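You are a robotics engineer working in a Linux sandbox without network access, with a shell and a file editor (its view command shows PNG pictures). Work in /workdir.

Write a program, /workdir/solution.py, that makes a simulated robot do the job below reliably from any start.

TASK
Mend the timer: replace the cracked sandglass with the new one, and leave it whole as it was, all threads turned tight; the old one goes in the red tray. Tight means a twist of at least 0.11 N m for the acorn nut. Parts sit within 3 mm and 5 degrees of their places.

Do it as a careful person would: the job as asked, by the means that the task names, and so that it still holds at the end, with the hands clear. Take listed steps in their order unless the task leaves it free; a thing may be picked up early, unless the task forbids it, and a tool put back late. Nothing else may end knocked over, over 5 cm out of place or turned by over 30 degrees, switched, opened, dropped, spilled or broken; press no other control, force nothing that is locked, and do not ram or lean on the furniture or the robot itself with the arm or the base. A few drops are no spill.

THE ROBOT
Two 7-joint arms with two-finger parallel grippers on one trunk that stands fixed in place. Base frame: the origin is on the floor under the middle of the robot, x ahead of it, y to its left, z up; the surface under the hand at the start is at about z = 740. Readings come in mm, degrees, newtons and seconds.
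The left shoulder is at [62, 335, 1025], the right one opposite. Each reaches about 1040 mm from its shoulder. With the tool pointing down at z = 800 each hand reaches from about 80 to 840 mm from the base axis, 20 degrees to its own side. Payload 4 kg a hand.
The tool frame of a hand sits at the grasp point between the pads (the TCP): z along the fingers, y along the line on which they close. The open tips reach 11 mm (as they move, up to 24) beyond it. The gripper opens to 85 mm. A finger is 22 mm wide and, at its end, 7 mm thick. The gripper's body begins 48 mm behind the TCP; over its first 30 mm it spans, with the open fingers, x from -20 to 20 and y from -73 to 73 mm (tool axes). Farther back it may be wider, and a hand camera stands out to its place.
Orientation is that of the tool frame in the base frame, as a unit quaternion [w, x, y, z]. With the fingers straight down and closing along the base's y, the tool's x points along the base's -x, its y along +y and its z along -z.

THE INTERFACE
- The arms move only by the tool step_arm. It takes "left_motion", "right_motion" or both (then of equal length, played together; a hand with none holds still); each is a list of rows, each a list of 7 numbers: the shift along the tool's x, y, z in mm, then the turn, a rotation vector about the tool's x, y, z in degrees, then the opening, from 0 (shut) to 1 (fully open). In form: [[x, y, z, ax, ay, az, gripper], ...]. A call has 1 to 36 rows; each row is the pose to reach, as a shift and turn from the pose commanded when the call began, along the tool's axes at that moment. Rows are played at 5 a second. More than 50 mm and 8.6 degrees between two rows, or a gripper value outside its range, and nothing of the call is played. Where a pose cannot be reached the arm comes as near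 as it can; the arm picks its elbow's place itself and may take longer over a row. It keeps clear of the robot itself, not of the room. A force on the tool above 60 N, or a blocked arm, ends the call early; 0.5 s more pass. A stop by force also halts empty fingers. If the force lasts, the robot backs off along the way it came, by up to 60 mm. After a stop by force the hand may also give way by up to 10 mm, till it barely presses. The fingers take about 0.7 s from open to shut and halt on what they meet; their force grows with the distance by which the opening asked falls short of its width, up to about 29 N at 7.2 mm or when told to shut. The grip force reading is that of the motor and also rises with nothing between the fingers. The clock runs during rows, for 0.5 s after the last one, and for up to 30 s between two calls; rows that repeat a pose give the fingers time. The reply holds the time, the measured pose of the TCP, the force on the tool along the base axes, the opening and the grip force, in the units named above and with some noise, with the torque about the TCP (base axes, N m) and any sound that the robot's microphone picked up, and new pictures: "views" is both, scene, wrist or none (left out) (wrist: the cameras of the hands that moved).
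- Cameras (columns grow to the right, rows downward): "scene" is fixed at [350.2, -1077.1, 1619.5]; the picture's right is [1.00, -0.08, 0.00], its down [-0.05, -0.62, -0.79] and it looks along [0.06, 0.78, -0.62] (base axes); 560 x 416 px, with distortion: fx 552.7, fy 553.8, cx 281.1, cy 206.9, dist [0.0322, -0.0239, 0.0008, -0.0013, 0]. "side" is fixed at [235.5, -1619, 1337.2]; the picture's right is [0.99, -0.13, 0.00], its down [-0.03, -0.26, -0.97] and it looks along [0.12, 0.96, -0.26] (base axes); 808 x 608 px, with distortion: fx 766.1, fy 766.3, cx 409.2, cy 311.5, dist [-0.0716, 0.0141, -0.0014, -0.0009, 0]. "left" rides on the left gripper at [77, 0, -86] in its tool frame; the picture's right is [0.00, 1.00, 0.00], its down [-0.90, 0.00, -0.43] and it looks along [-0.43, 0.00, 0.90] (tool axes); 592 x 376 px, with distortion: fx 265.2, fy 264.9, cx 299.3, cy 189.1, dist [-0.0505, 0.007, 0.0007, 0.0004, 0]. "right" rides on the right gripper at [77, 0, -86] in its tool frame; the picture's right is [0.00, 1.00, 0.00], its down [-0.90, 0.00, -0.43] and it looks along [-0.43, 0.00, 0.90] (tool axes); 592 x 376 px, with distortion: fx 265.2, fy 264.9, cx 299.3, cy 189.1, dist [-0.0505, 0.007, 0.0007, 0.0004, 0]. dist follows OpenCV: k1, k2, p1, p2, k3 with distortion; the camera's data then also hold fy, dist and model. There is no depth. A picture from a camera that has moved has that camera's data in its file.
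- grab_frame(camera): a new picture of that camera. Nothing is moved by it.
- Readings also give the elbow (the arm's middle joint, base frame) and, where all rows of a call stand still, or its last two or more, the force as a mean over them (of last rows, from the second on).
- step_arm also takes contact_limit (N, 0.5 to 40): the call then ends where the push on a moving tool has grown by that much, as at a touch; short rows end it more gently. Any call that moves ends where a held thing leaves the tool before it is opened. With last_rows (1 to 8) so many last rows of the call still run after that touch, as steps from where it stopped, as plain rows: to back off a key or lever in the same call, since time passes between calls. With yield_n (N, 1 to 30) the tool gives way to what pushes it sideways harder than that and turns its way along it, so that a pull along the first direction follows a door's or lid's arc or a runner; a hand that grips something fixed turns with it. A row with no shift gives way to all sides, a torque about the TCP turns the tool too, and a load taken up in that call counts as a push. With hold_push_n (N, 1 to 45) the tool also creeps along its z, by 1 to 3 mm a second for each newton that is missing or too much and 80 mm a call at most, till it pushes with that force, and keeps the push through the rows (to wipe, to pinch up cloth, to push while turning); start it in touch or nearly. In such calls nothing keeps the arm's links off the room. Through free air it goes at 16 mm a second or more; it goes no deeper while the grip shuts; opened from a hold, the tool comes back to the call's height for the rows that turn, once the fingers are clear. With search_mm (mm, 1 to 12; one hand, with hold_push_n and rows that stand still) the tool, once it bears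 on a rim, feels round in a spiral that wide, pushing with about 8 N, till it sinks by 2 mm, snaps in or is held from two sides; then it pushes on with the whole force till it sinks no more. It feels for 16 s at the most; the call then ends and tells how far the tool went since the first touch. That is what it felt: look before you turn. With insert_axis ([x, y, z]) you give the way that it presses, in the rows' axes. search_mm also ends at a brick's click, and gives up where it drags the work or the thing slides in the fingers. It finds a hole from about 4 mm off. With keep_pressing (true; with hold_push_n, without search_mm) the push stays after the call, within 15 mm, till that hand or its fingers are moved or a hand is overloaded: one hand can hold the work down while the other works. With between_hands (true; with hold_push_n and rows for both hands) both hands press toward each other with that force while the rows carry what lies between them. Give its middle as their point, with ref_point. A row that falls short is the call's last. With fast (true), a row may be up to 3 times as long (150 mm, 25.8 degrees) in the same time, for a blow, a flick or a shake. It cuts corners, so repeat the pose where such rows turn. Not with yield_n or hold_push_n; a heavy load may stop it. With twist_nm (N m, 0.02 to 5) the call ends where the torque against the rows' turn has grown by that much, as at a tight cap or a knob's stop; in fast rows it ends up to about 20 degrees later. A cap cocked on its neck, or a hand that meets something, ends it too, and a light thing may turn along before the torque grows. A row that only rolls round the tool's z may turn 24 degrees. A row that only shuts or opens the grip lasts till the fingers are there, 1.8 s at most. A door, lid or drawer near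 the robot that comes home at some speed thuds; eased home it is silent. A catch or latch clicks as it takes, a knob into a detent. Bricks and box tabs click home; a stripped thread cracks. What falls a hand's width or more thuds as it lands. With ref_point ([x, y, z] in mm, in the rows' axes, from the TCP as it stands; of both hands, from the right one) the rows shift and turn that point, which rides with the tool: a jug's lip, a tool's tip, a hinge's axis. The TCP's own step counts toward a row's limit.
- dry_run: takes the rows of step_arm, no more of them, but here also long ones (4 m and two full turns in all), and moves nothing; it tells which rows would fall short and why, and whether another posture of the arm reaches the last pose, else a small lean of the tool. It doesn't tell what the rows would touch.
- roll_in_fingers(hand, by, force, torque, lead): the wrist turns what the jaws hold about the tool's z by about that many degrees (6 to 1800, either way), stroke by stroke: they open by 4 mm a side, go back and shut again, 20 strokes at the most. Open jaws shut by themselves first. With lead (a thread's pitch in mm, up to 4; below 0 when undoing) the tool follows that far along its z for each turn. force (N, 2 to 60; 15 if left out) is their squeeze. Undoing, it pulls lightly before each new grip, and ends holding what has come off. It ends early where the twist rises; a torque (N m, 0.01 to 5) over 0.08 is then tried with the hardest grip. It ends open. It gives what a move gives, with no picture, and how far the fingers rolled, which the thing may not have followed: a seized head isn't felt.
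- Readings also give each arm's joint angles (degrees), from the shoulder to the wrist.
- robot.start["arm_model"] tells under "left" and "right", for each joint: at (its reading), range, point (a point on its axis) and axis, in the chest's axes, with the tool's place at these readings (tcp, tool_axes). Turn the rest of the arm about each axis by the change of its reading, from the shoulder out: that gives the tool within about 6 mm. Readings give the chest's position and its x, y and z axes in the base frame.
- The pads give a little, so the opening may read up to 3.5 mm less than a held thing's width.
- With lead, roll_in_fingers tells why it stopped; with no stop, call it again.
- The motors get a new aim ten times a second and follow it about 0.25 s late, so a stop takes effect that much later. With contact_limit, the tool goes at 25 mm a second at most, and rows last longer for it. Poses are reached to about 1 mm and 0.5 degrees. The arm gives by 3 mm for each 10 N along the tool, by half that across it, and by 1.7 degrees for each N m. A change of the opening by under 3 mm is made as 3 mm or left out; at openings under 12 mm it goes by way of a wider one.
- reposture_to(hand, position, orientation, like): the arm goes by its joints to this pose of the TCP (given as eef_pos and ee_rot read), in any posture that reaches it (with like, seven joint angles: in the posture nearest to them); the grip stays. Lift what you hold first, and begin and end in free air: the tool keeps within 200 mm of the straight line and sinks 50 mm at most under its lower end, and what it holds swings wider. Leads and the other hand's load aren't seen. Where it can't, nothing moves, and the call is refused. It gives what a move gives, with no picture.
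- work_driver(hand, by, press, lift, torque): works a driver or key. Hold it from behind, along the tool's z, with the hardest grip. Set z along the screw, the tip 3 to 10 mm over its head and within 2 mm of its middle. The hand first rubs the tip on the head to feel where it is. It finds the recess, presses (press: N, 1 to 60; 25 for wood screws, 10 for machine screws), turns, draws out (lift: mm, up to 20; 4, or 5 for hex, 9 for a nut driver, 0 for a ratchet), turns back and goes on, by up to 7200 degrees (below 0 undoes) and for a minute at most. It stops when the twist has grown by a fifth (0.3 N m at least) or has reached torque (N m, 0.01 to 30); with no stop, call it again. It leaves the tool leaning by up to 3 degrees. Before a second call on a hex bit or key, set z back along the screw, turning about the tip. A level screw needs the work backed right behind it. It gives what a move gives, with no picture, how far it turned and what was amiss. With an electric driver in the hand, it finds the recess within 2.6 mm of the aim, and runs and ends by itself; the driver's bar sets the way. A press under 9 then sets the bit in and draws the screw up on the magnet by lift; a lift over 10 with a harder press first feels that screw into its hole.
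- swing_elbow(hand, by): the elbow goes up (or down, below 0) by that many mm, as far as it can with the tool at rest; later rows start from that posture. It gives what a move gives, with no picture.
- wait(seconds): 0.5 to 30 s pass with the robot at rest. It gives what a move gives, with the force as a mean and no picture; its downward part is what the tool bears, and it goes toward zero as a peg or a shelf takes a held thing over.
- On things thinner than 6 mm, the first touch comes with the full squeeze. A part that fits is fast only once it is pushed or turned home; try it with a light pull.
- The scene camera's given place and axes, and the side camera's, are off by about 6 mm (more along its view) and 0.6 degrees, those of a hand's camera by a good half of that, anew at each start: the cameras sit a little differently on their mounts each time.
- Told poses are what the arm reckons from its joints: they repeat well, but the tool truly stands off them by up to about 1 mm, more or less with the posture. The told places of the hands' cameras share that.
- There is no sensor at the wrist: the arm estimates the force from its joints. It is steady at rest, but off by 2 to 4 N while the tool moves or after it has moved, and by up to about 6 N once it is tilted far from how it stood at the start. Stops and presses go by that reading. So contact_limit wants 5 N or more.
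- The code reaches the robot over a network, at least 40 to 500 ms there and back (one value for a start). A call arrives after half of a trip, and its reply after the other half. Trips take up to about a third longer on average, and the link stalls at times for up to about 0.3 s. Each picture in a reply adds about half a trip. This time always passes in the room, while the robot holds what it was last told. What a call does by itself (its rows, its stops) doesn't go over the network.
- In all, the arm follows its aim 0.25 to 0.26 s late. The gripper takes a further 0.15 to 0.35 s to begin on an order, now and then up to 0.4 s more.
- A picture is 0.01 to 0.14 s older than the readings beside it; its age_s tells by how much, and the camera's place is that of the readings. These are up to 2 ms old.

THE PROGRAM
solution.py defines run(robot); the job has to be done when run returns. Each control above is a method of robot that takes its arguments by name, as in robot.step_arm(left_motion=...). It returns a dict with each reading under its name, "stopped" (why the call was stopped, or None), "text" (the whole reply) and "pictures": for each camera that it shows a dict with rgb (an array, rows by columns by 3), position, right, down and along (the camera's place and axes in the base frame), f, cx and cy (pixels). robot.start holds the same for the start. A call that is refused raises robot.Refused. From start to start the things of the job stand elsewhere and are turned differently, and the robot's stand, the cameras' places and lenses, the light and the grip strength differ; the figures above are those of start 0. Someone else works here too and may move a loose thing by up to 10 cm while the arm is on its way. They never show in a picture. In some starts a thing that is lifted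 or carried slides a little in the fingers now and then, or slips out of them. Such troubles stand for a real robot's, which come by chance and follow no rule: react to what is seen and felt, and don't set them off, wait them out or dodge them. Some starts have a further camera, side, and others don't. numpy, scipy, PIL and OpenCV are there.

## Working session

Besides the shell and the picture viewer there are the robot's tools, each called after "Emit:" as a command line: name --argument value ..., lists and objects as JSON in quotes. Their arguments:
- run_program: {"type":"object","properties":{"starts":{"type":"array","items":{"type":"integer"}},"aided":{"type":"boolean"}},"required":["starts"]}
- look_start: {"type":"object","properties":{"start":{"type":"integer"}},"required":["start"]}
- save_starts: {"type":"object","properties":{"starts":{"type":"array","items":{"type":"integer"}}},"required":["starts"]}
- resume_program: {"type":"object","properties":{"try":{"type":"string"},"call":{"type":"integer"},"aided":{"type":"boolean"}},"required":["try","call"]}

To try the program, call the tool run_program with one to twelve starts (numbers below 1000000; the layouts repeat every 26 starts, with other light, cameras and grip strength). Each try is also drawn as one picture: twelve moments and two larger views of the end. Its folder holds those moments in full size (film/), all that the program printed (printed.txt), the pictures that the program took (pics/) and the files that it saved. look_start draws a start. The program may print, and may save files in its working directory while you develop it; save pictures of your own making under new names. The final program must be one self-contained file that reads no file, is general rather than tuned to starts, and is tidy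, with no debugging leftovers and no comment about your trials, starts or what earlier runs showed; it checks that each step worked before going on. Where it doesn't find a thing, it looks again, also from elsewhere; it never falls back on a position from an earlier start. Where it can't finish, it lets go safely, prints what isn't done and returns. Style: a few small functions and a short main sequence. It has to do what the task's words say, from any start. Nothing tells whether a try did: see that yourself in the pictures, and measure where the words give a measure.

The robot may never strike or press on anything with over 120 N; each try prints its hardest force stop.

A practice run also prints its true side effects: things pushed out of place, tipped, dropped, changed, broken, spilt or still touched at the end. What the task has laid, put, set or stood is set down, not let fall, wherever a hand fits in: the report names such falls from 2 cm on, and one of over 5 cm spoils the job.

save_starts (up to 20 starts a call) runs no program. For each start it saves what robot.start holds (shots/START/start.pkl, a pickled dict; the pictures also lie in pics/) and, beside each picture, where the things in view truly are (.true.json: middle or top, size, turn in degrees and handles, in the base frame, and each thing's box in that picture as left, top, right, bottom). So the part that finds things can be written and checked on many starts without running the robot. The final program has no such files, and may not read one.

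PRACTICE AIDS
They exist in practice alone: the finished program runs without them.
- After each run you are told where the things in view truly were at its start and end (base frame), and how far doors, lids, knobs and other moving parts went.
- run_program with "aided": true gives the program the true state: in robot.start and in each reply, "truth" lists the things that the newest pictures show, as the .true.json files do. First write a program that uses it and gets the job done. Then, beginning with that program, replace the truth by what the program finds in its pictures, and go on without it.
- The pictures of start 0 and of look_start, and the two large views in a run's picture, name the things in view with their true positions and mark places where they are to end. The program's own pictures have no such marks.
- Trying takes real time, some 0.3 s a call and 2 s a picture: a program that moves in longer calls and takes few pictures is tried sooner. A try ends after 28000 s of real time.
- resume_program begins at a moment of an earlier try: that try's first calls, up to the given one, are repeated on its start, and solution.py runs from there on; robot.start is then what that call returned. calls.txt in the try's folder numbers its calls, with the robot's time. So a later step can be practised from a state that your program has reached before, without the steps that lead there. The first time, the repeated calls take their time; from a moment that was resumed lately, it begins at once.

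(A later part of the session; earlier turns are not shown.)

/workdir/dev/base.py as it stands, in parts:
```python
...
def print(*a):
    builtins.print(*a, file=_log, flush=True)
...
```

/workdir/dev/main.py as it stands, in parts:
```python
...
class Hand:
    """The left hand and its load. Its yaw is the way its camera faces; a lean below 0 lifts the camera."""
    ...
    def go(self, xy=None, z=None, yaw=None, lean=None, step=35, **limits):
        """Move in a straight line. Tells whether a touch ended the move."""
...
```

Emit:
run_program --starts '[118,119,120,121,122,123,124,125,126,127,128,129]'

```text
start 118: the program ran to its end; ended at 1225 s after 533 calls; force stops 0; side effects: none; picture: runs/021_start118/film.png
truly, at the start (base frame, mm): sand timer frame middle [368.0, 51.0, 823.0], turned -54.0 degrees; new sandglass middle [446.0, 313.0, 813.0], turned -179.0 degrees; timer top plate middle [367.0, 51.0, 904.0], turned -54.0 degrees; acorn nut middle [408.0, 80.0, 909.0], turned -54.0 degrees; acorn nut middle [322.0, 71.0, 909.0], turned -54.0 degrees; acorn nut middle [373.0, 1.0, 909.0], turned -54.0 degrees; cracked sandglass middle [368.0, 51.0, 823.0], turned -54.0 degrees; red tray top [464.0, -152.0, 744.0], turned -92.0 degrees; red tray middle [464.0, -152.0, 755.0], turned -92.0 degrees; glass board middle [491.0, 318.0, 744.0], turned -94.0 degrees
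truly, at the end (base frame, mm): sand timer frame middle [367.0, 50.0, 823.0], turned -54.0 degrees; new sandglass middle [367.0, 49.0, 823.0], turned 126.0 degrees; timer top plate middle [366.0, 50.0, 904.0], turned -54.0 degrees; acorn nut middle [407.0, 79.0, 909.0], turned 3.0 degrees; acorn nut middle [321.0, 70.0, 909.0], turned 42.0 degrees; acorn nut middle [372.0, 0.0, 909.0], turned 61.0 degrees; cracked sandglass middle [464.0, -150.0, 809.0], turned -79.0 degrees; red tray top [464.0, -152.0, 744.0], turned -92.0 degrees; glass board middle [491.0, 318.0, 744.0], turned -94.0 degrees; red tray middle [464.0, -152.0, 755.0], turned -92.0 degrees
The timer is mended.

start 119: the program ran to its end; ended at 1311 s after 659 calls; force stops 0; side effects: none; picture: runs/021_start119/film.png
truly, at the start (base frame, mm): sand timer frame middle [492.0, 86.0, 823.0], turned -85.0 degrees; new sandglass middle [514.0, 292.0, 813.0], turned 141.0 degrees; timer top plate middle [492.0, 86.0, 904.0], turned -85.0 degrees; acorn nut middle [542.0, 91.0, 909.0], turned -85.0 degrees; acorn nut middle [463.0, 127.0, 909.0], turned -85.0 degrees; acorn nut middle [471.0, 41.0, 909.0], turned -85.0 degrees; cracked sandglass middle [492.0, 86.0, 823.0], turned -85.0 degrees; red tray top [461.0, -168.0, 744.0], turned -127.0 degrees; red tray middle [461.0, -168.0, 755.0], turned -127.0 degrees; glass board middle [454.0, 298.0, 744.0], turned -80.0 degrees
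truly, at the end (base frame, mm): sand timer frame middle [486.0, 85.0, 823.0], turned -85.0 degrees; new sandglass middle [485.0, 85.0, 823.0], turned -89.0 degrees; timer top plate middle [484.0, 85.0, 904.0], turned -85.0 degrees; acorn nut middle [536.0, 89.0, 909.0], turned 97.0 degrees; acorn nut middle [457.0, 125.0, 909.0], turned -45.0 degrees; acorn nut middle [465.0, 39.0, 909.0], turned 119.0 degrees; cracked sandglass middle [459.0, -168.0, 809.0], turned -77.0 degrees; red tray top [461.0, -168.0, 744.0], turned -127.0 degrees; glass board middle [454.0, 298.0, 744.0], turned -80.0 degrees; red tray middle [461.0, -168.0, 755.0], turned -127.0 degrees
insert_new_glass: the new sandglass slipped out of the fingers
screw_on: the acorn nut slipped out of the fingers
The timer is mended.

start 120: the program ran to its end; ended at 1228 s after 561 calls; force stops 0; side effects: none; picture: runs/021_start120/film.png
truly, at the start (base frame, mm): sand timer frame middle [633.0, -16.0, 823.0], turned -84.0 degrees; new sandglass middle [490.0, 102.0, 765.0], turned 13.0 degrees; timer top plate middle [633.0, -16.0, 904.0], turned -84.0 degrees; acorn nut middle [683.0, -10.0, 909.0], turned -84.0 degrees; acorn nut middle [604.0, 24.0, 909.0], turned -84.0 degrees; acorn nut middle [613.0, -62.0, 909.0], turned -84.0 degrees; cracked sandglass middle [633.0, -16.0, 823.0], turned -84.0 degrees; red tray top [511.0, -237.0, 744.0], turned -129.0 degrees; glass board middle [500.0, 260.0, 744.0], turned -83.0 degrees; red tray middle [511.0, -237.0, 755.0], turned -129.0 degrees
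truly, at the end (base frame, mm): sand timer frame middle [634.0, -15.0, 823.0], turned -84.0 degrees; new sandglass middle [633.0, -15.0, 823.0], turned -158.0 degrees; timer top plate middle [633.0, -16.0, 904.0], turned -84.0 degrees; acorn nut middle [683.0, -10.0, 909.0], turned -58.0 degrees; acorn nut middle [604.0, 25.0, 909.0], turned -81.0 degrees; acorn nut middle [614.0, -61.0, 909.0], turned -68.0 degrees; cracked sandglass middle [514.0, -237.0, 809.0], turned -85.0 degrees; red tray top [511.0, -237.0, 744.0], turned -129.0 degrees; glass board middle [500.0, 260.0, 744.0], turned -83.0 degrees
screw_on: the timer is not where it was
The timer is mended.

start 121: the program ran to its end; ended at 1043 s after 512 calls; force stops 0; side effects: none; picture: runs/021_start121/film.png
truly, at the start (base frame, mm): sand timer frame middle [509.0, 29.0, 823.0], turned -81.0 degrees; new sandglass middle [415.0, 178.0, 813.0], turned -59.0 degrees; timer top plate middle [509.0, 29.0, 904.0], turned -81.0 degrees; acorn nut middle [559.0, 37.0, 909.0], turned -81.0 degrees; acorn nut middle [477.0, 68.0, 909.0], turned -81.0 degrees; acorn nut middle [492.0, -18.0, 909.0], turned -81.0 degrees; cracked sandglass middle [509.0, 29.0, 823.0], turned -81.0 degrees; red tray top [461.0, -221.0, 744.0], turned -125.0 degrees; red tray middle [461.0, -221.0, 755.0], turned -125.0 degrees; glass board middle [432.0, 219.0, 744.0], turned -119.0 degrees
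truly, at the end (base frame, mm): sand timer frame middle [506.0, 28.0, 823.0], turned -82.0 degrees; new sandglass middle [506.0, 28.0, 823.0], turned -143.0 degrees; timer top plate middle [506.0, 27.0, 904.0], turned -82.0 degrees; acorn nut middle [556.0, 35.0, 909.0], turned -57.0 degrees; acorn nut middle [475.0, 68.0, 909.0], turned -51.0 degrees; acorn nut middle [487.0, -18.0, 909.0], turned -52.0 degrees; cracked sandglass middle [460.0, -221.0, 809.0], turned -84.0 degrees; red tray top [461.0, -221.0, 744.0], turned -125.0 degrees; glass board middle [432.0, 219.0, 744.0], turned -119.0 degrees
The timer is mended.

start 122: the program ran to its end; ended at 1153 s after 561 calls; force stops 0; side effects: none; picture: runs/021_start122/film.png
truly, at the start (base frame, mm): sand timer frame middle [627.0, 154.0, 823.0], turned -69.0 degrees; new sandglass middle [385.0, 380.0, 765.0], turned -103.0 degrees; timer top plate middle [627.0, 154.0, 904.0], turned -69.0 degrees; acorn nut middle [674.0, 172.0, 909.0], turned -69.0 degrees; acorn nut middle [589.0, 186.0, 909.0], turned -69.0 degrees; acorn nut middle [619.0, 105.0, 909.0], turned -69.0 degrees; cracked sandglass middle [627.0, 154.0, 823.0], turned -69.0 degrees; red tray top [538.0, -144.0, 744.0], turned -76.0 degrees; red tray middle [538.0, -144.0, 755.0], turned -76.0 degrees; glass board middle [539.0, 340.0, 744.0], turned -96.0 degrees
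truly, at the end (base frame, mm): sand timer frame middle [627.0, 144.0, 823.0], turned -70.0 degrees; new sandglass middle [627.0, 144.0, 823.0], turned -2.0 degrees; timer top plate middle [627.0, 144.0, 904.0], turned -70.0 degrees; acorn nut middle [674.0, 161.0, 909.0], turned -77.0 degrees; acorn nut middle [589.0, 176.0, 909.0], turned 119.0 degrees; acorn nut middle [618.0, 95.0, 909.0], turned 129.0 degrees; cracked sandglass middle [535.0, -136.0, 809.0], turned -80.0 degrees; red tray top [538.0, -144.0, 744.0], turned -76.0 degrees; red tray middle [538.0, -144.0, 755.0], turned -76.0 degrees; glass board middle [539.0, 340.0, 744.0], turned -96.0 degrees
The timer is mended.

start 123: the program ran to its end; ended at 1332 s after 524 calls; force stops 0; side effects: none; picture: runs/021_start123/film.png
truly, at the start (base frame, mm): sand timer frame middle [501.0, 47.0, 823.0], turned -23.0 degrees; new sandglass middle [601.0, 312.0, 813.0], turned 2.0 degrees; timer top plate middle [501.0, 47.0, 904.0], turned -23.0 degrees; acorn nut middle [520.0, 94.0, 909.0], turned -23.0 degrees; acorn nut middle [451.0, 41.0, 909.0], turned -23.0 degrees; acorn nut middle [531.0, 8.0, 909.0], turned -23.0 degrees; cracked sandglass middle [501.0, 47.0, 823.0], turned -23.0 degrees; red tray top [592.0, -203.0, 744.0], turned -107.0 degrees; red tray middle [592.0, -203.0, 755.0], turned -107.0 degrees; glass board middle [564.0, 286.0, 744.0], turned -62.0 degrees; duster middle [697.0, -446.0, 763.0], its own corners [[753.0, -437.0, 741.0], [700.0, -534.0, 747.0], [656.0, -532.0, 741.0], [713.0, -338.0, 749.0]], 19% lying open
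truly, at the end (base frame, mm): sand timer frame middle [499.0, 38.0, 823.0], turned -18.0 degrees; new sandglass middle [499.0, 38.0, 823.0], turned -16.0 degrees; timer top plate middle [499.0, 38.0, 904.0], turned -18.0 degrees; acorn nut middle [514.0, 86.0, 909.0], turned -26.0 degrees; acorn nut middle [450.0, 28.0, 909.0], turned 29.0 degrees; acorn nut middle [532.0, 1.0, 909.0], turned 149.0 degrees; cracked sandglass middle [591.0, -202.0, 809.0], turned -76.0 degrees; red tray top [592.0, -203.0, 744.0], turned -107.0 degrees; glass board middle [564.0, 286.0, 744.0], turned -62.0 degrees
replace_plate: the top plate has moved
The timer is mended.

start 124: the program ran to its end; ended at 816 s after 389 calls; force stops 0; side effects: timer cracked was dropped, not set down; picture: runs/021_start124/film.png
truly, at the start (base frame, mm): sand timer frame middle [453.0, 103.0, 823.0], turned -120.0 degrees; new sandglass middle [422.0, 347.0, 813.0], turned -165.0 degrees; timer top plate middle [453.0, 103.0, 904.0], turned -120.0 degrees; acorn nut middle [497.0, 77.0, 909.0], turned -120.0 degrees; acorn nut middle [453.0, 153.0, 909.0], turned -120.0 degrees; acorn nut middle [410.0, 78.0, 909.0], turned -120.0 degrees; cracked sandglass middle [453.0, 103.0, 823.0], turned -120.0 degrees; red tray top [472.0, -142.0, 744.0], turned -72.0 degrees; glass board middle [484.0, 348.0, 744.0], turned -91.0 degrees; red tray middle [472.0, -142.0, 755.0], turned -72.0 degrees
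truly, at the end (base frame, mm): sand timer frame middle [457.0, 100.0, 823.0], turned -119.0 degrees; new sandglass middle [422.0, 347.0, 813.0], turned -165.0 degrees; timer top plate middle [621.0, 512.0, 760.0], turned -72.0 degrees; acorn nut middle [620.0, 340.0, 751.0], turned -101.0 degrees; acorn nut middle [611.0, 260.0, 751.0], turned -119.0 degrees; acorn nut middle [621.0, 199.0, 751.0], turned -109.0 degrees; cracked sandglass middle [308.0, -143.0, 765.0], turned 137.0 degrees; red tray top [472.0, -142.0, 744.0], turned -72.0 degrees; red tray middle [472.0, -142.0, 755.0], turned -72.0 degrees; glass board middle [484.0, 348.0, 744.0], turned -91.0 degrees; sand timer leaflet middle [812.0, 53.0, 873.0], turned -87.0 degrees
discard_old_glass: the old sandglass slipped out of the fingers
discard_old_glass: something is under the old sandglass
discard_old_glass: there is no room for the old sandglass
discard_old_glass: there is no room for the old sandglass
discard_old_glass: there is no room for the old sandglass
discard_old_glass: there is no room for the old sandglass
discard_old_glass: there is no room for the old sandglass
discard_old_glass: there is no room for the old sandglass
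discard_old_glass: there is no room for the old sandglass
discard_old_glass: there is no room for the old sandglass
let_go: there is no room for the old sandglass
let_go: there is no room for the old sandglass
let_go: there is no room for the old sandglass
let_go: the old sandglass slipped out of the fingers
Not done: discard old glass, insert new glass, replace plate, screw on, return timer

start 125: the program ran to its end; ended at 1258 s after 564 calls; force stops 0; side effects: none; picture: runs/021_start125/film.png
truly, at the start (base frame, mm): sand timer frame middle [629.0, 29.0, 823.0], turned -104.0 degrees; new sandglass middle [383.0, 270.0, 765.0], turned -81.0 degrees; timer top plate middle [629.0, 29.0, 904.0], turned -104.0 degrees; acorn nut middle [678.0, 17.0, 909.0], turned -104.0 degrees; acorn nut middle [615.0, 77.0, 909.0], turned -104.0 degrees; acorn nut middle [594.0, -7.0, 909.0], turned -104.0 degrees; cracked sandglass middle [629.0, 29.0, 823.0], turned -104.0 degrees; red tray top [493.0, -212.0, 744.0], turned -72.0 degrees; red tray middle [493.0, -212.0, 755.0], turned -72.0 degrees; glass board middle [535.0, 300.0, 744.0], turned -90.0 degrees
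truly, at the end (base frame, mm): sand timer frame middle [622.0, 36.0, 823.0], turned -106.0 degrees; new sandglass middle [623.0, 36.0, 823.0], turned -102.0 degrees; timer top plate middle [622.0, 36.0, 904.0], turned -105.0 degrees; acorn nut middle [670.0, 23.0, 909.0], turned 104.0 degrees; acorn nut middle [610.0, 85.0, 909.0], turned -110.0 degrees; acorn nut middle [586.0, 1.0, 909.0], turned -111.0 degrees; cracked sandglass middle [494.0, -212.0, 809.0], turned -82.0 degrees; red tray top [493.0, -212.0, 744.0], turned -72.0 degrees; glass board middle [535.0, 300.0, 744.0], turned -90.0 degrees
The timer is mended.

start 126: the program ran to its end; ended at 1020 s after 520 calls; force stops 0; side effects: none; picture: runs/021_start126/film.png
truly, at the start (base frame, mm): sand timer frame middle [386.0, 2.0, 823.0], turned -101.0 degrees; new sandglass middle [426.0, 220.0, 813.0], turned 70.0 degrees; timer top plate middle [386.0, 2.0, 904.0], turned -101.0 degrees; acorn nut middle [435.0, -7.0, 909.0], turned -101.0 degrees; acorn nut middle [370.0, 50.0, 909.0], turned -101.0 degrees; acorn nut middle [353.0, -35.0, 909.0], turned -101.0 degrees; cracked sandglass middle [386.0, 2.0, 823.0], turned -101.0 degrees; red tray top [486.0, -220.0, 744.0], turned -90.0 degrees; red tray middle [486.0, -220.0, 755.0], turned -90.0 degrees; glass board middle [487.0, 260.0, 744.0], turned -101.0 degrees; duster middle [597.0, -496.0, 763.0], its own corners [[653.0, -487.0, 741.0], [601.0, -584.0, 747.0], [556.0, -582.0, 741.0], [613.0, -388.0, 749.0]], 19% lying open
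truly, at the end (base frame, mm): sand timer frame middle [383.0, 3.0, 823.0], turned -108.0 degrees; new sandglass middle [382.0, 3.0, 823.0], turned -40.0 degrees; timer top plate middle [383.0, 2.0, 904.0], turned -108.0 degrees; acorn nut middle [431.0, -13.0, 909.0], turned -45.0 degrees; acorn nut middle [373.0, 52.0, 909.0], turned -57.0 degrees; acorn nut middle [346.0, -31.0, 909.0], turned -42.0 degrees; cracked sandglass middle [487.0, -219.0, 809.0], turned -83.0 degrees; red tray top [486.0, -220.0, 744.0], turned -90.0 degrees; glass board middle [487.0, 260.0, 744.0], turned -101.0 degrees; sand timer leaflet middle [802.0, -13.0, 873.0], turned -96.0 degrees
The timer is mended.

start 127: the program ran to its end; ended at 1127 s after 514 calls; force stops 0; side effects: none; picture: runs/021_start127/film.png
truly, at the start (base frame, mm): sand timer frame middle [607.0, 118.0, 823.0], turned -67.0 degrees; new sandglass middle [485.0, 312.0, 813.0], turned -23.0 degrees; timer top plate middle [607.0, 118.0, 904.0], turned -67.0 degrees; acorn nut middle [653.0, 138.0, 909.0], turned -67.0 degrees; acorn nut middle [567.0, 148.0, 909.0], turned -67.0 degrees; acorn nut middle [601.0, 68.0, 909.0], turned -67.0 degrees; cracked sandglass middle [607.0, 118.0, 823.0], turned -67.0 degrees; red tray top [476.0, -211.0, 744.0], turned -61.0 degrees; glass board middle [525.0, 316.0, 744.0], turned -95.0 degrees; red tray middle [476.0, -211.0, 755.0], turned -61.0 degrees
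truly, at the end (base frame, mm): sand timer frame middle [602.0, 116.0, 823.0], turned -66.0 degrees; new sandglass middle [602.0, 116.0, 823.0], turned -89.0 degrees; timer top plate middle [601.0, 116.0, 904.0], turned -65.0 degrees; acorn nut middle [648.0, 136.0, 909.0], turned -40.0 degrees; acorn nut middle [562.0, 145.0, 909.0], turned 102.0 degrees; acorn nut middle [597.0, 66.0, 909.0], turned -47.0 degrees; cracked sandglass middle [476.0, -209.0, 809.0], turned -83.0 degrees; red tray top [476.0, -211.0, 744.0], turned -61.0 degrees; glass board middle [525.0, 316.0, 744.0], turned -95.0 degrees
The timer is mended.

start 128: the program ran to its end; ended at 1265 s after 535 calls; force stops 0; side effects: none; picture: runs/021_start128/film.png
truly, at the start (base frame, mm): sand timer frame middle [692.0, 113.0, 823.0], turned -118.0 degrees; new sandglass middle [619.0, 334.0, 813.0], turned -120.0 degrees; timer top plate middle [692.0, 113.0, 904.0], turned -118.0 degrees; acorn nut middle [736.0, 90.0, 909.0], turned -118.0 degrees; acorn nut middle [690.0, 163.0, 909.0], turned -118.0 degrees; acorn nut middle [650.0, 87.0, 909.0], turned -118.0 degrees; cracked sandglass middle [692.0, 113.0, 823.0], turned -118.0 degrees; red tray top [574.0, -109.0, 744.0], turned -120.0 degrees; red tray middle [574.0, -109.0, 755.0], turned -120.0 degrees
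truly, at the end (base frame, mm): sand timer frame middle [693.0, 115.0, 823.0], turned -118.0 degrees; new sandglass middle [693.0, 114.0, 823.0], turned -118.0 degrees; timer top plate middle [691.0, 115.0, 904.0], turned -118.0 degrees; acorn nut middle [737.0, 91.0, 909.0], turned 109.0 degrees; acorn nut middle [691.0, 165.0, 909.0], turned 95.0 degrees; acorn nut middle [650.0, 88.0, 909.0], turned -137.0 degrees; cracked sandglass middle [572.0, -106.0, 809.0], turned 171.0 degrees; red tray top [574.0, -109.0, 744.0], turned -120.0 degrees; red tray middle [574.0, -109.0, 755.0], turned -120.0 degrees; glass board middle [565.0, 352.0, 744.0], turned -95.0 degrees
The timer is mended.

start 129: the program ran to its end; ended at 1129 s after 523 calls; force stops 0; side effects: none; picture: runs/021_start129/film.png
truly, at the start (base frame, mm): sand timer frame middle [558.0, -32.0, 823.0], turned -156.0 degrees; new sandglass middle [475.0, 132.0, 813.0], turned 70.0 degrees; timer top plate middle [558.0, -32.0, 904.0], turned -156.0 degrees; acorn nut middle [578.0, -77.0, 909.0], turned -156.0 degrees; acorn nut middle [587.0, 9.0, 909.0], turned -156.0 degrees; acorn nut middle [508.0, -27.0, 909.0], turned -156.0 degrees; cracked sandglass middle [558.0, -32.0, 823.0], turned -156.0 degrees; red tray top [512.0, -250.0, 744.0], turned -76.0 degrees; red tray middle [512.0, -250.0, 755.0], turned -76.0 degrees; glass board middle [534.0, 199.0, 744.0], turned -86.0 degrees; duster middle [647.0, -546.0, 763.0], its own corners [[703.0, -537.0, 741.0], [651.0, -634.0, 747.0], [606.0, -632.0, 741.0], [663.0, -438.0, 749.0]], 19% lying open
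truly, at the end (base frame, mm): sand timer frame middle [554.0, -32.0, 823.0], turned -146.0 degrees; new sandglass middle [554.0, -32.0, 823.0], turned 46.0 degrees; timer top plate middle [554.0, -32.0, 904.0], turned -146.0 degrees; acorn nut middle [581.0, -74.0, 909.0], turned -143.0 degrees; acorn nut middle [576.0, 13.0, 909.0], turned -89.0 degrees; acorn nut middle [504.0, -36.0, 909.0], turned -127.0 degrees; cracked sandglass middle [515.0, -250.0, 809.0], turned 157.0 degrees; red tray top [512.0, -250.0, 744.0], turned -76.0 degrees; glass board middle [534.0, 199.0, 744.0], turned -86.0 degrees
replace_plate: the top plate is not where it was
The timer is mended.
```

View /workdir/runs/021_start124/film.png

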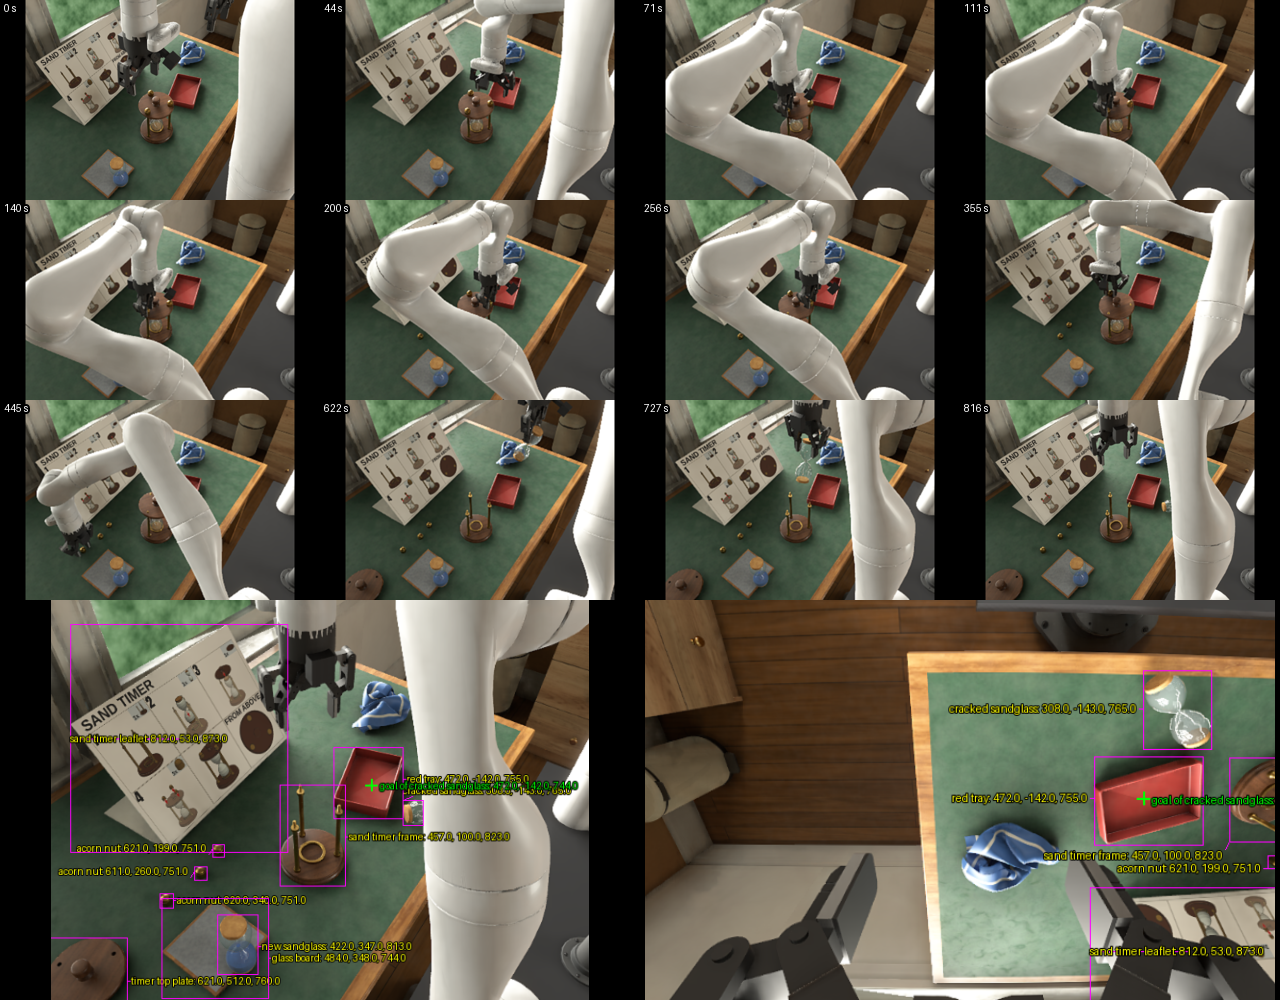

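```bash
cd /workdir/runs/021_start124; ls . pics film | tr '\n' ' ' | cut -c1-1500; echo; sed -n '1,3p;235,300p' calls.txt | cut -c1-140
```

```text
.: calls.txt film film.png pics printed.txt solution.py  film: 00_0s.png 01_44s.png 02_71s.png 03_111s.png 04_140s.png 05_200s.png 06_256s.png 07_355s.png 08_445s.png 09_622s.png 10_727s.png 11_816s.png  pics: 000_left.json 000_left.png 000_right.json 000_right.png 000_scene.json 000_scene.png 000_side.json 000_side.png 007_left.json 007_left.png 009_left.json 009_left.png 012_left.json 012_left.png 015_left.json 015_left.png 017_left.json 017_left.png 020_left.json 020_left.png 022_left.json 022_left.png 025_left.json 025_left.png 029_left.json 029_left.png 032_left.json 032_left.png 034_left.json 034_left.png 041_left.json 041_left.png 050_left.json 050_left.png 059_left.json 059_left.png 067_left.json 067_left.png 074_left.json 074_left.png 083_left.json 083_left.png 091_left.json 091_left.png 102_left.json 102_left.png 109_left.json 109_left.png 111_left.json 111_left.png 113_left.json 113_left.png 120_left.json 120_left.png 128_left.json 128_left.png 136_left.json 136_left.png 144_left.json 144_left.png 151_left.json 151_left.png 159_left.json 159_left.png 165_left.json 165_left.png 176_left.json 176_left.png 182_left.json 182_left.png 185_left.json 185_left.png 187_left.json 187_left.png 195_left.json 195_left.png 202_left.json 202_left.png 209_left.json 209_left.png 217_left.json 217_left.png 224_left.json 224_left.png 232_left.json 232_left.png 239_left.json 239_left.png 249_left.json 249_left.png 256_left.json 256_left.png 261_left.json 261_left.png 267_left.json 267

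1 3.4 s step_arm
2 8.3 s step_arm
3 10.2 s reposture_to
235 487.0 s grab_frame
236 488.2 s step_arm
237 491.1 s step_arm
238 493.0 s step_arm
239 493.2 s grab_frame
240 496.0 s step_arm
241 497.5 s step_arm
242 499.0 s step_arm
243 501.8 s step_arm
244 503.9 s reposture_to
245 505.2 s step_arm
246 505.4 s grab_frame
247 508.0 s step_arm
248 508.2 s grab_frame
249 513.1 s step_arm
250 513.3 s grab_frame
251 521.5 s step_arm
252 528.3 s step_arm
253 528.4 s grab_frame
254 529.6 s step_arm
255 532.5 s step_arm
256 535.0 s step_arm
257 535.2 s grab_frame
258 537.9 s step_arm
259 540.7 s step_arm
260 542.0 s step_arm
261 548.9 s step_arm
262 550.3 s step_arm
263 552.2 s step_arm
264 552.4 s grab_frame
265 554.0 s step_arm
266 558.0 s step_arm
267 559.3 s step_arm
268 562.3 s step_arm
269 565.0 s step_arm
270 565.2 s grab_frame
271 569.6 s step_arm
272 576.3 s step_arm
273 576.5 s grab_frame
274 577.6 s step_arm
275 580.7 s step_arm
276 582.6 s step_arm
277 582.8 s grab_frame
278 585.6 s step_arm
279 588.4 s step_arm
280 590.3 s step_arm
281 591.5 s step_arm
282 598.4 s step_arm
283 600.4 s step_arm
284 601.7 s step_arm
285 601.9 s grab_frame
286 603.2 s step_arm
287 609.5 s step_arm
288 610.4 s step_arm
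289 611.3 s step_arm
290 612.2 s step_arm
291 616.8 s step_arm
292 622.0 s step_arm
293 622.1 s grab_frame
294 625.5 s step_arm
295 625.7 s grab_frame
296 628.2 s step_arm
297 628.4 s grab_frame
298 631.2 s step_arm
299 636.5 s step_arm
300 636.7 s grab_frame
```

```bash
cd /workdir; cat > dev/pm.py <<'E'
import sys,cv2,numpy as np,glob
run=sys.argv[1]; lo,hi=int(sys.argv[2]),int(sys.argv[3]); cols=int(sys.argv[4]) if len(sys.argv)>4 else 4
ims=[]
for f in sorted(glob.glob(f'/workdir/runs/{run}/pics/*_left.png')):
    n=int(f.split('/')[-1].split('_')[0])
    if lo<=n<=hi:
        im=cv2.resize(cv2.imread(f),None,fx=3/cols,fy=3/cols,interpolation=cv2.INTER_AREA); cv2.putText(im,str(n),(4,20),0,.7,(0,255,255),2); ims.append(im)
while len(ims)%cols: ims.append(ims[0]*0)
cv2.imwrite('/tmp/m.png',np.vstack([np.hstack(ims[i:i+cols]) for i in range(0,len(ims),cols)]))
E
python3 dev/pm.py 021_start124 239 293
```

```text
(no output)
```

View /tmp/m.png

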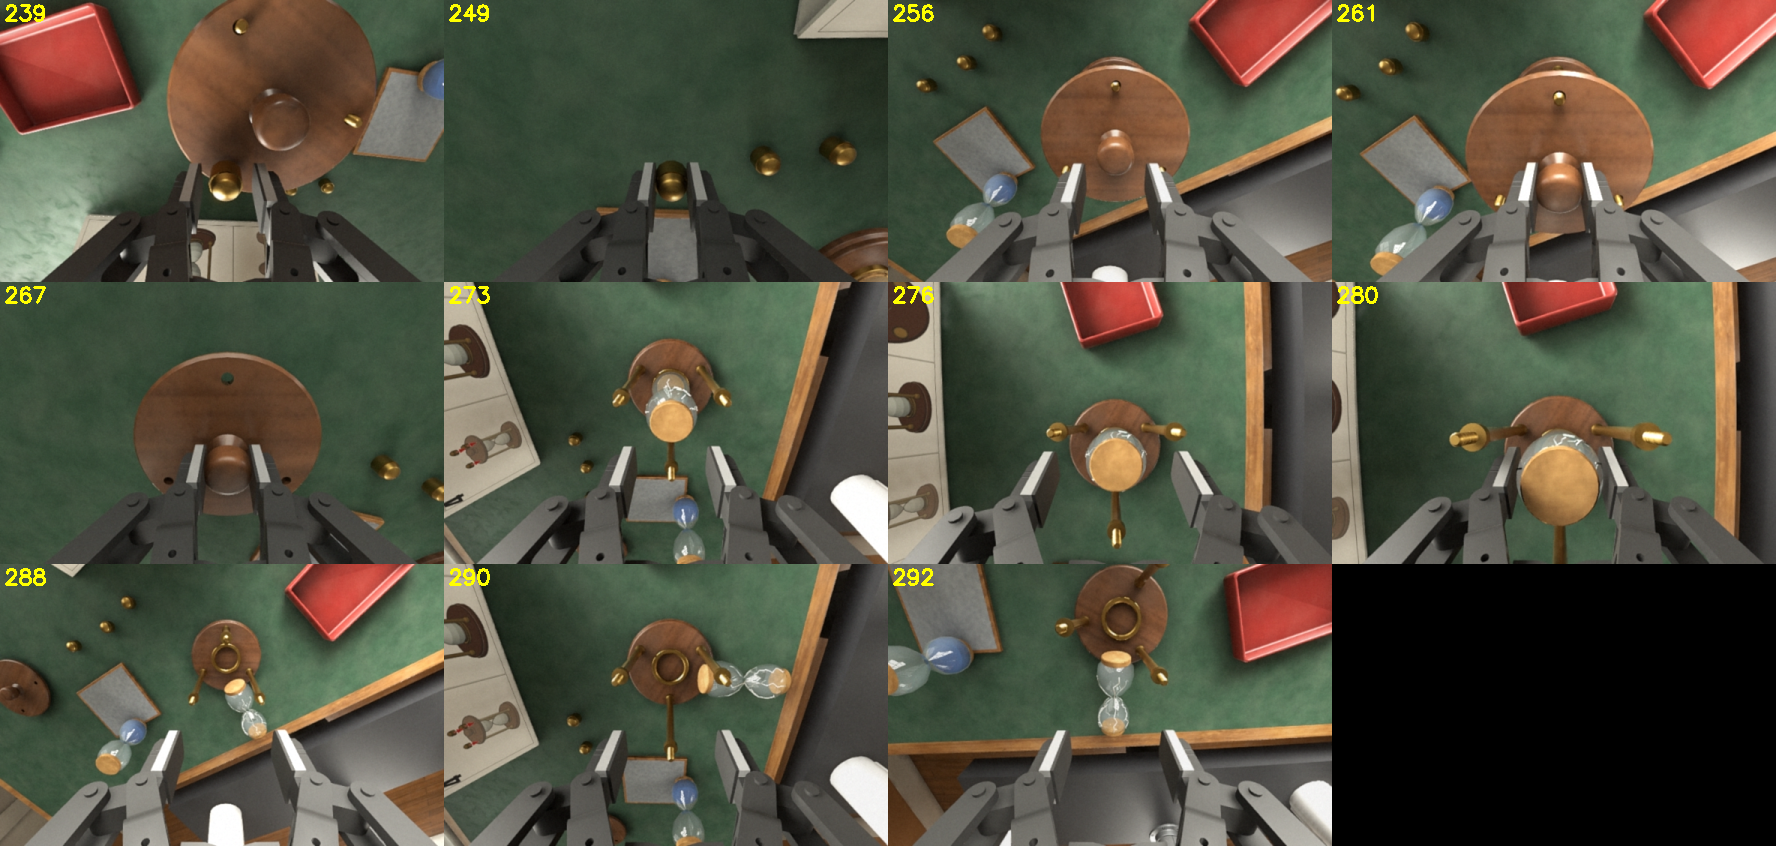

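```bash
cd /workdir; python3 dev/pm.py 021_start124 293 352
```

```text
(no output)
```

View /tmp/m.png

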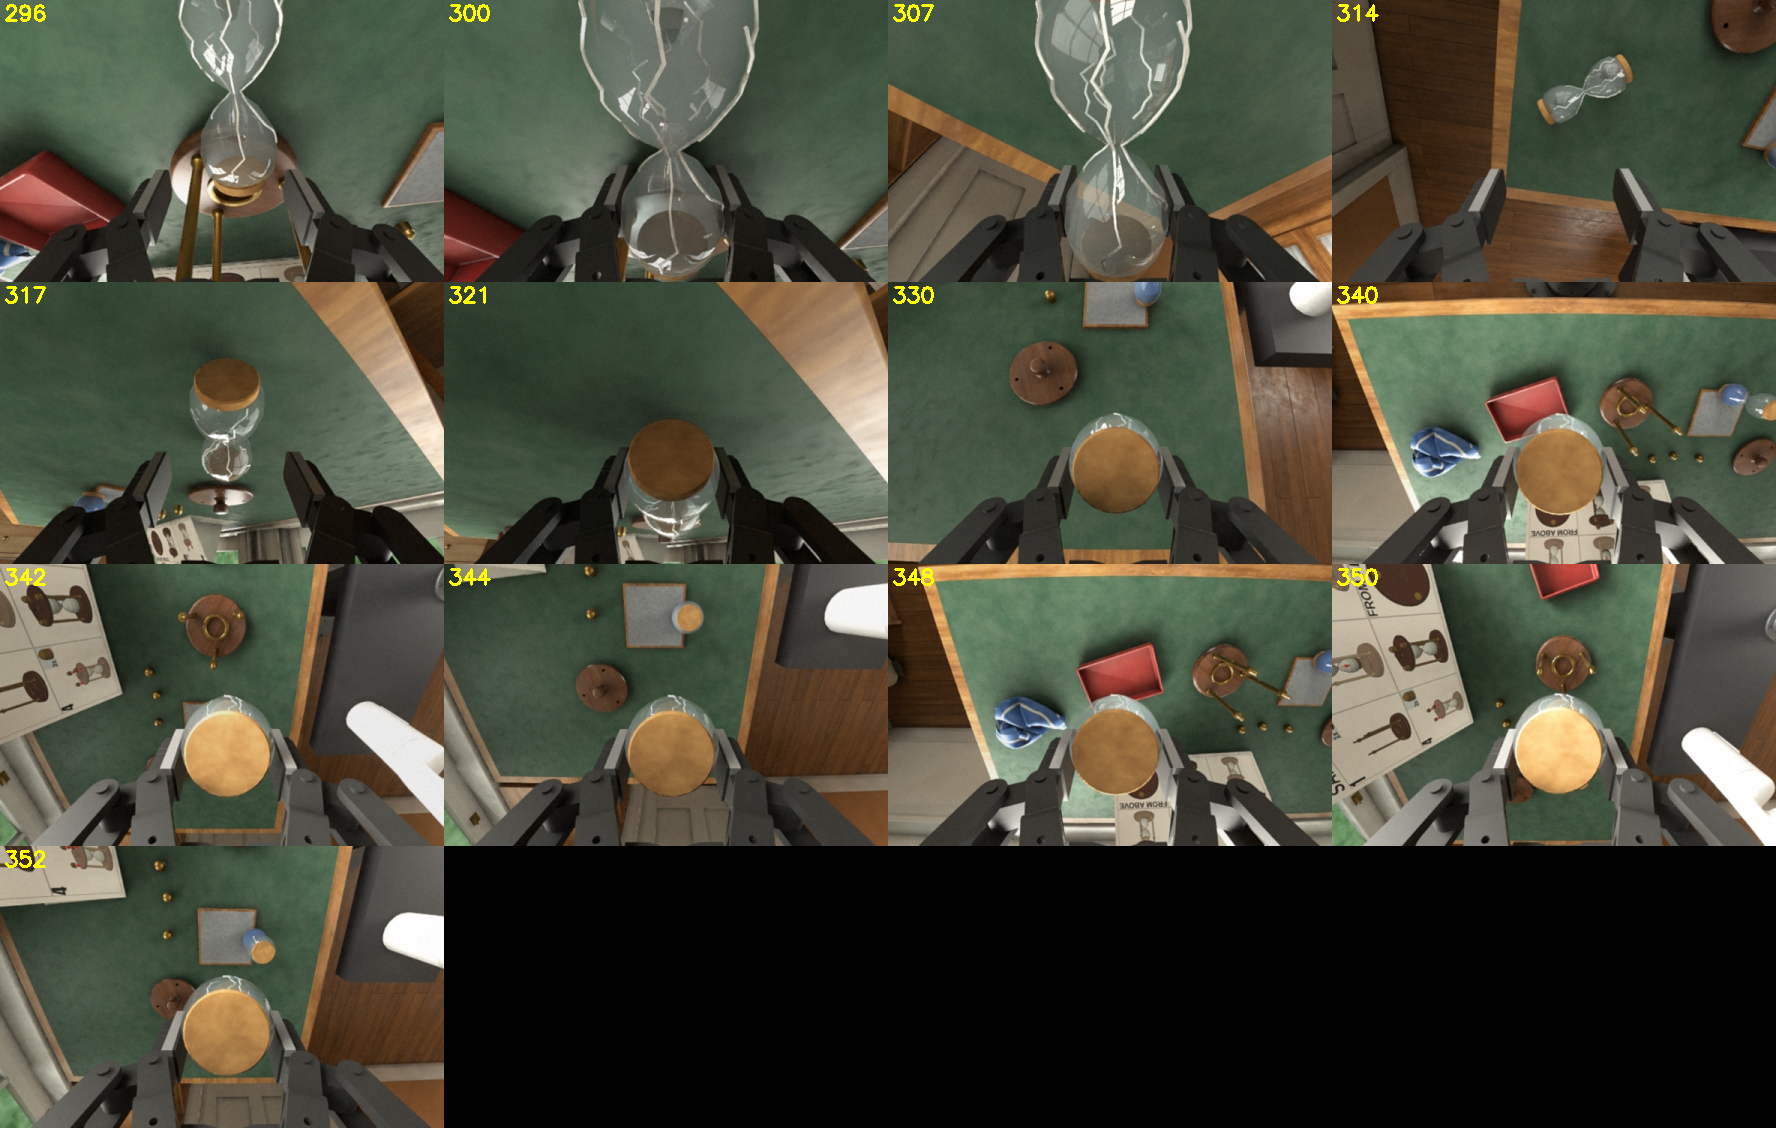

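```bash
cd /workdir; cat dev/main.py > solution.py; cat >> solution.py <<'E'

def run(robot):
    np.set_printoptions(precision=1, suppress=True)
    def show(tag, r): print(tag, r['clock'], r['left_eef_pos'], r['left_force'], r['left_joint angles'], r['left_elbow'], round(h.yaw), round(h.lean), r['stopped'])
    h = Hand(robot); h.asked = 0
    show('start', robot.start)
    read = h.read
    def rd(r):
        s = read(r); show(' ', r); return s
    h.read = rd
    z = h.pos[2]
    h.go(z=z - 26, step=10)
    for k in range(3): h.go(z=z - 49, step=1.5, contact_limit=6)
E
```

```text
(no output)
```

Emit:
resume_program --try "021_start124" --call 284 --aided true

```text
start 124: the program ran to its end; ended at 609 s after 4 calls; force stops 0; side effects: timer cracked is still touched; picture: runs/022_start124/film.png
truly, at the start (base frame, mm): sand timer frame middle [453.0, 103.0, 823.0], turned -120.0 degrees; new sandglass middle [422.0, 347.0, 813.0], turned -165.0 degrees; timer top plate middle [453.0, 103.0, 904.0], turned -120.0 degrees; acorn nut middle [497.0, 77.0, 909.0], turned -120.0 degrees; acorn nut middle [453.0, 153.0, 909.0], turned -120.0 degrees; acorn nut middle [410.0, 78.0, 909.0], turned -120.0 degrees; cracked sandglass middle [453.0, 103.0, 823.0], turned -120.0 degrees; red tray top [472.0, -142.0, 744.0], turned -72.0 degrees; glass board middle [484.0, 348.0, 744.0], turned -91.0 degrees; red tray middle [472.0, -142.0, 755.0], turned -72.0 degrees
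truly, at the end (base frame, mm): sand timer frame middle [457.0, 100.0, 823.0], turned -119.0 degrees; new sandglass middle [422.0, 347.0, 813.0], turned -165.0 degrees; timer top plate middle [621.0, 512.0, 760.0], turned -72.0 degrees; acorn nut middle [620.0, 340.0, 751.0], turned -101.0 degrees; acorn nut middle [611.0, 260.0, 751.0], turned -119.0 degrees; acorn nut middle [621.0, 199.0, 751.0], turned -109.0 degrees; cracked sandglass middle [487.0, 666.0, 890.0], turned -105.0 degrees; red tray top [472.0, -142.0, 744.0], turned -72.0 degrees; glass board middle [484.0, 348.0, 744.0], turned -91.0 degrees
start 601.7 [486.6, 687.6, 980.4] [0.6, -3.4, -0.3] [-57.1, 64.5, -28.7, 24.7, -2.4, 117.7, 127.5] [261.1, 651.0, 1208.0] 90 -36 None
  603.2 [486.5, 688.4, 953.8] [1.4, -3.5, -0.8] [-57.8, 64.7, -28.4, 29.4, -1.7, 113.2, 128.7] [256.9, 654.1, 1207.0] 90 -36 None
  607.0 [487.0, 687.9, 931.8] [0.9, -1.9, -0.8] [-58.3, 65.2, -28.2, 32.5, -1.4, 109.8, 129.6] [255.0, 657.2, 1203.9] 90 -36 None
  608.1 [487.1, 687.9, 931.6] [0.9, -1.9, -0.7] [-58.3, 65.2, -28.2, 32.5, -1.4, 109.8, 129.6] [255.0, 657.2, 1203.9] 90 -36 None
  609.2 [487.0, 687.9, 931.7] [0.9, -1.9, -0.8] [-58.3, 65.2, -28.2, 32.5, -1.4, 109.8, 129.6] [255.0, 657.2, 1203.9] 90 -36 None
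```

```bash
cd /workdir; cp dev/main.py solution.py; grep -n 'reposture\|roll_in' runs/021_start120/calls.txt; python3 - <<'E'
import glob
for s in (120,123,129):
    L=[l.split() for l in open(f'/workdir/runs/021_start{s}/calls.txt')]
    P=sorted(int(f.split('/')[-1].split('_')[0]) for f in glob.glob(f'/workdir/runs/021_start{s}/pics/*_left.png'))[1:]
    k=0
    for l in L:
        k+=l[3]=='grab_frame'
        if l[3]=='reposture_to' and 0<k<len(P): print(s,l,P[k-3:k+1])
E
```

```text
3:3 10.4 s reposture_to
399:399 831.5 s roll_in_fingers
431:431 892.4 s reposture_to
467:467 1026.2 s roll_in_fingers
539:539 1197.1 s roll_in_fingers
561:561 1228.4 s reposture_to
120 ['431', '892.4', 's', 'reposture_to'] [471, 475, 478, 484]
123 ['282', '703.0', 's', 'reposture_to'] [316, 320, 324, 330]
129 ['283', '593.7', 's', 'reposture_to'] [316, 320, 323, 330]
```

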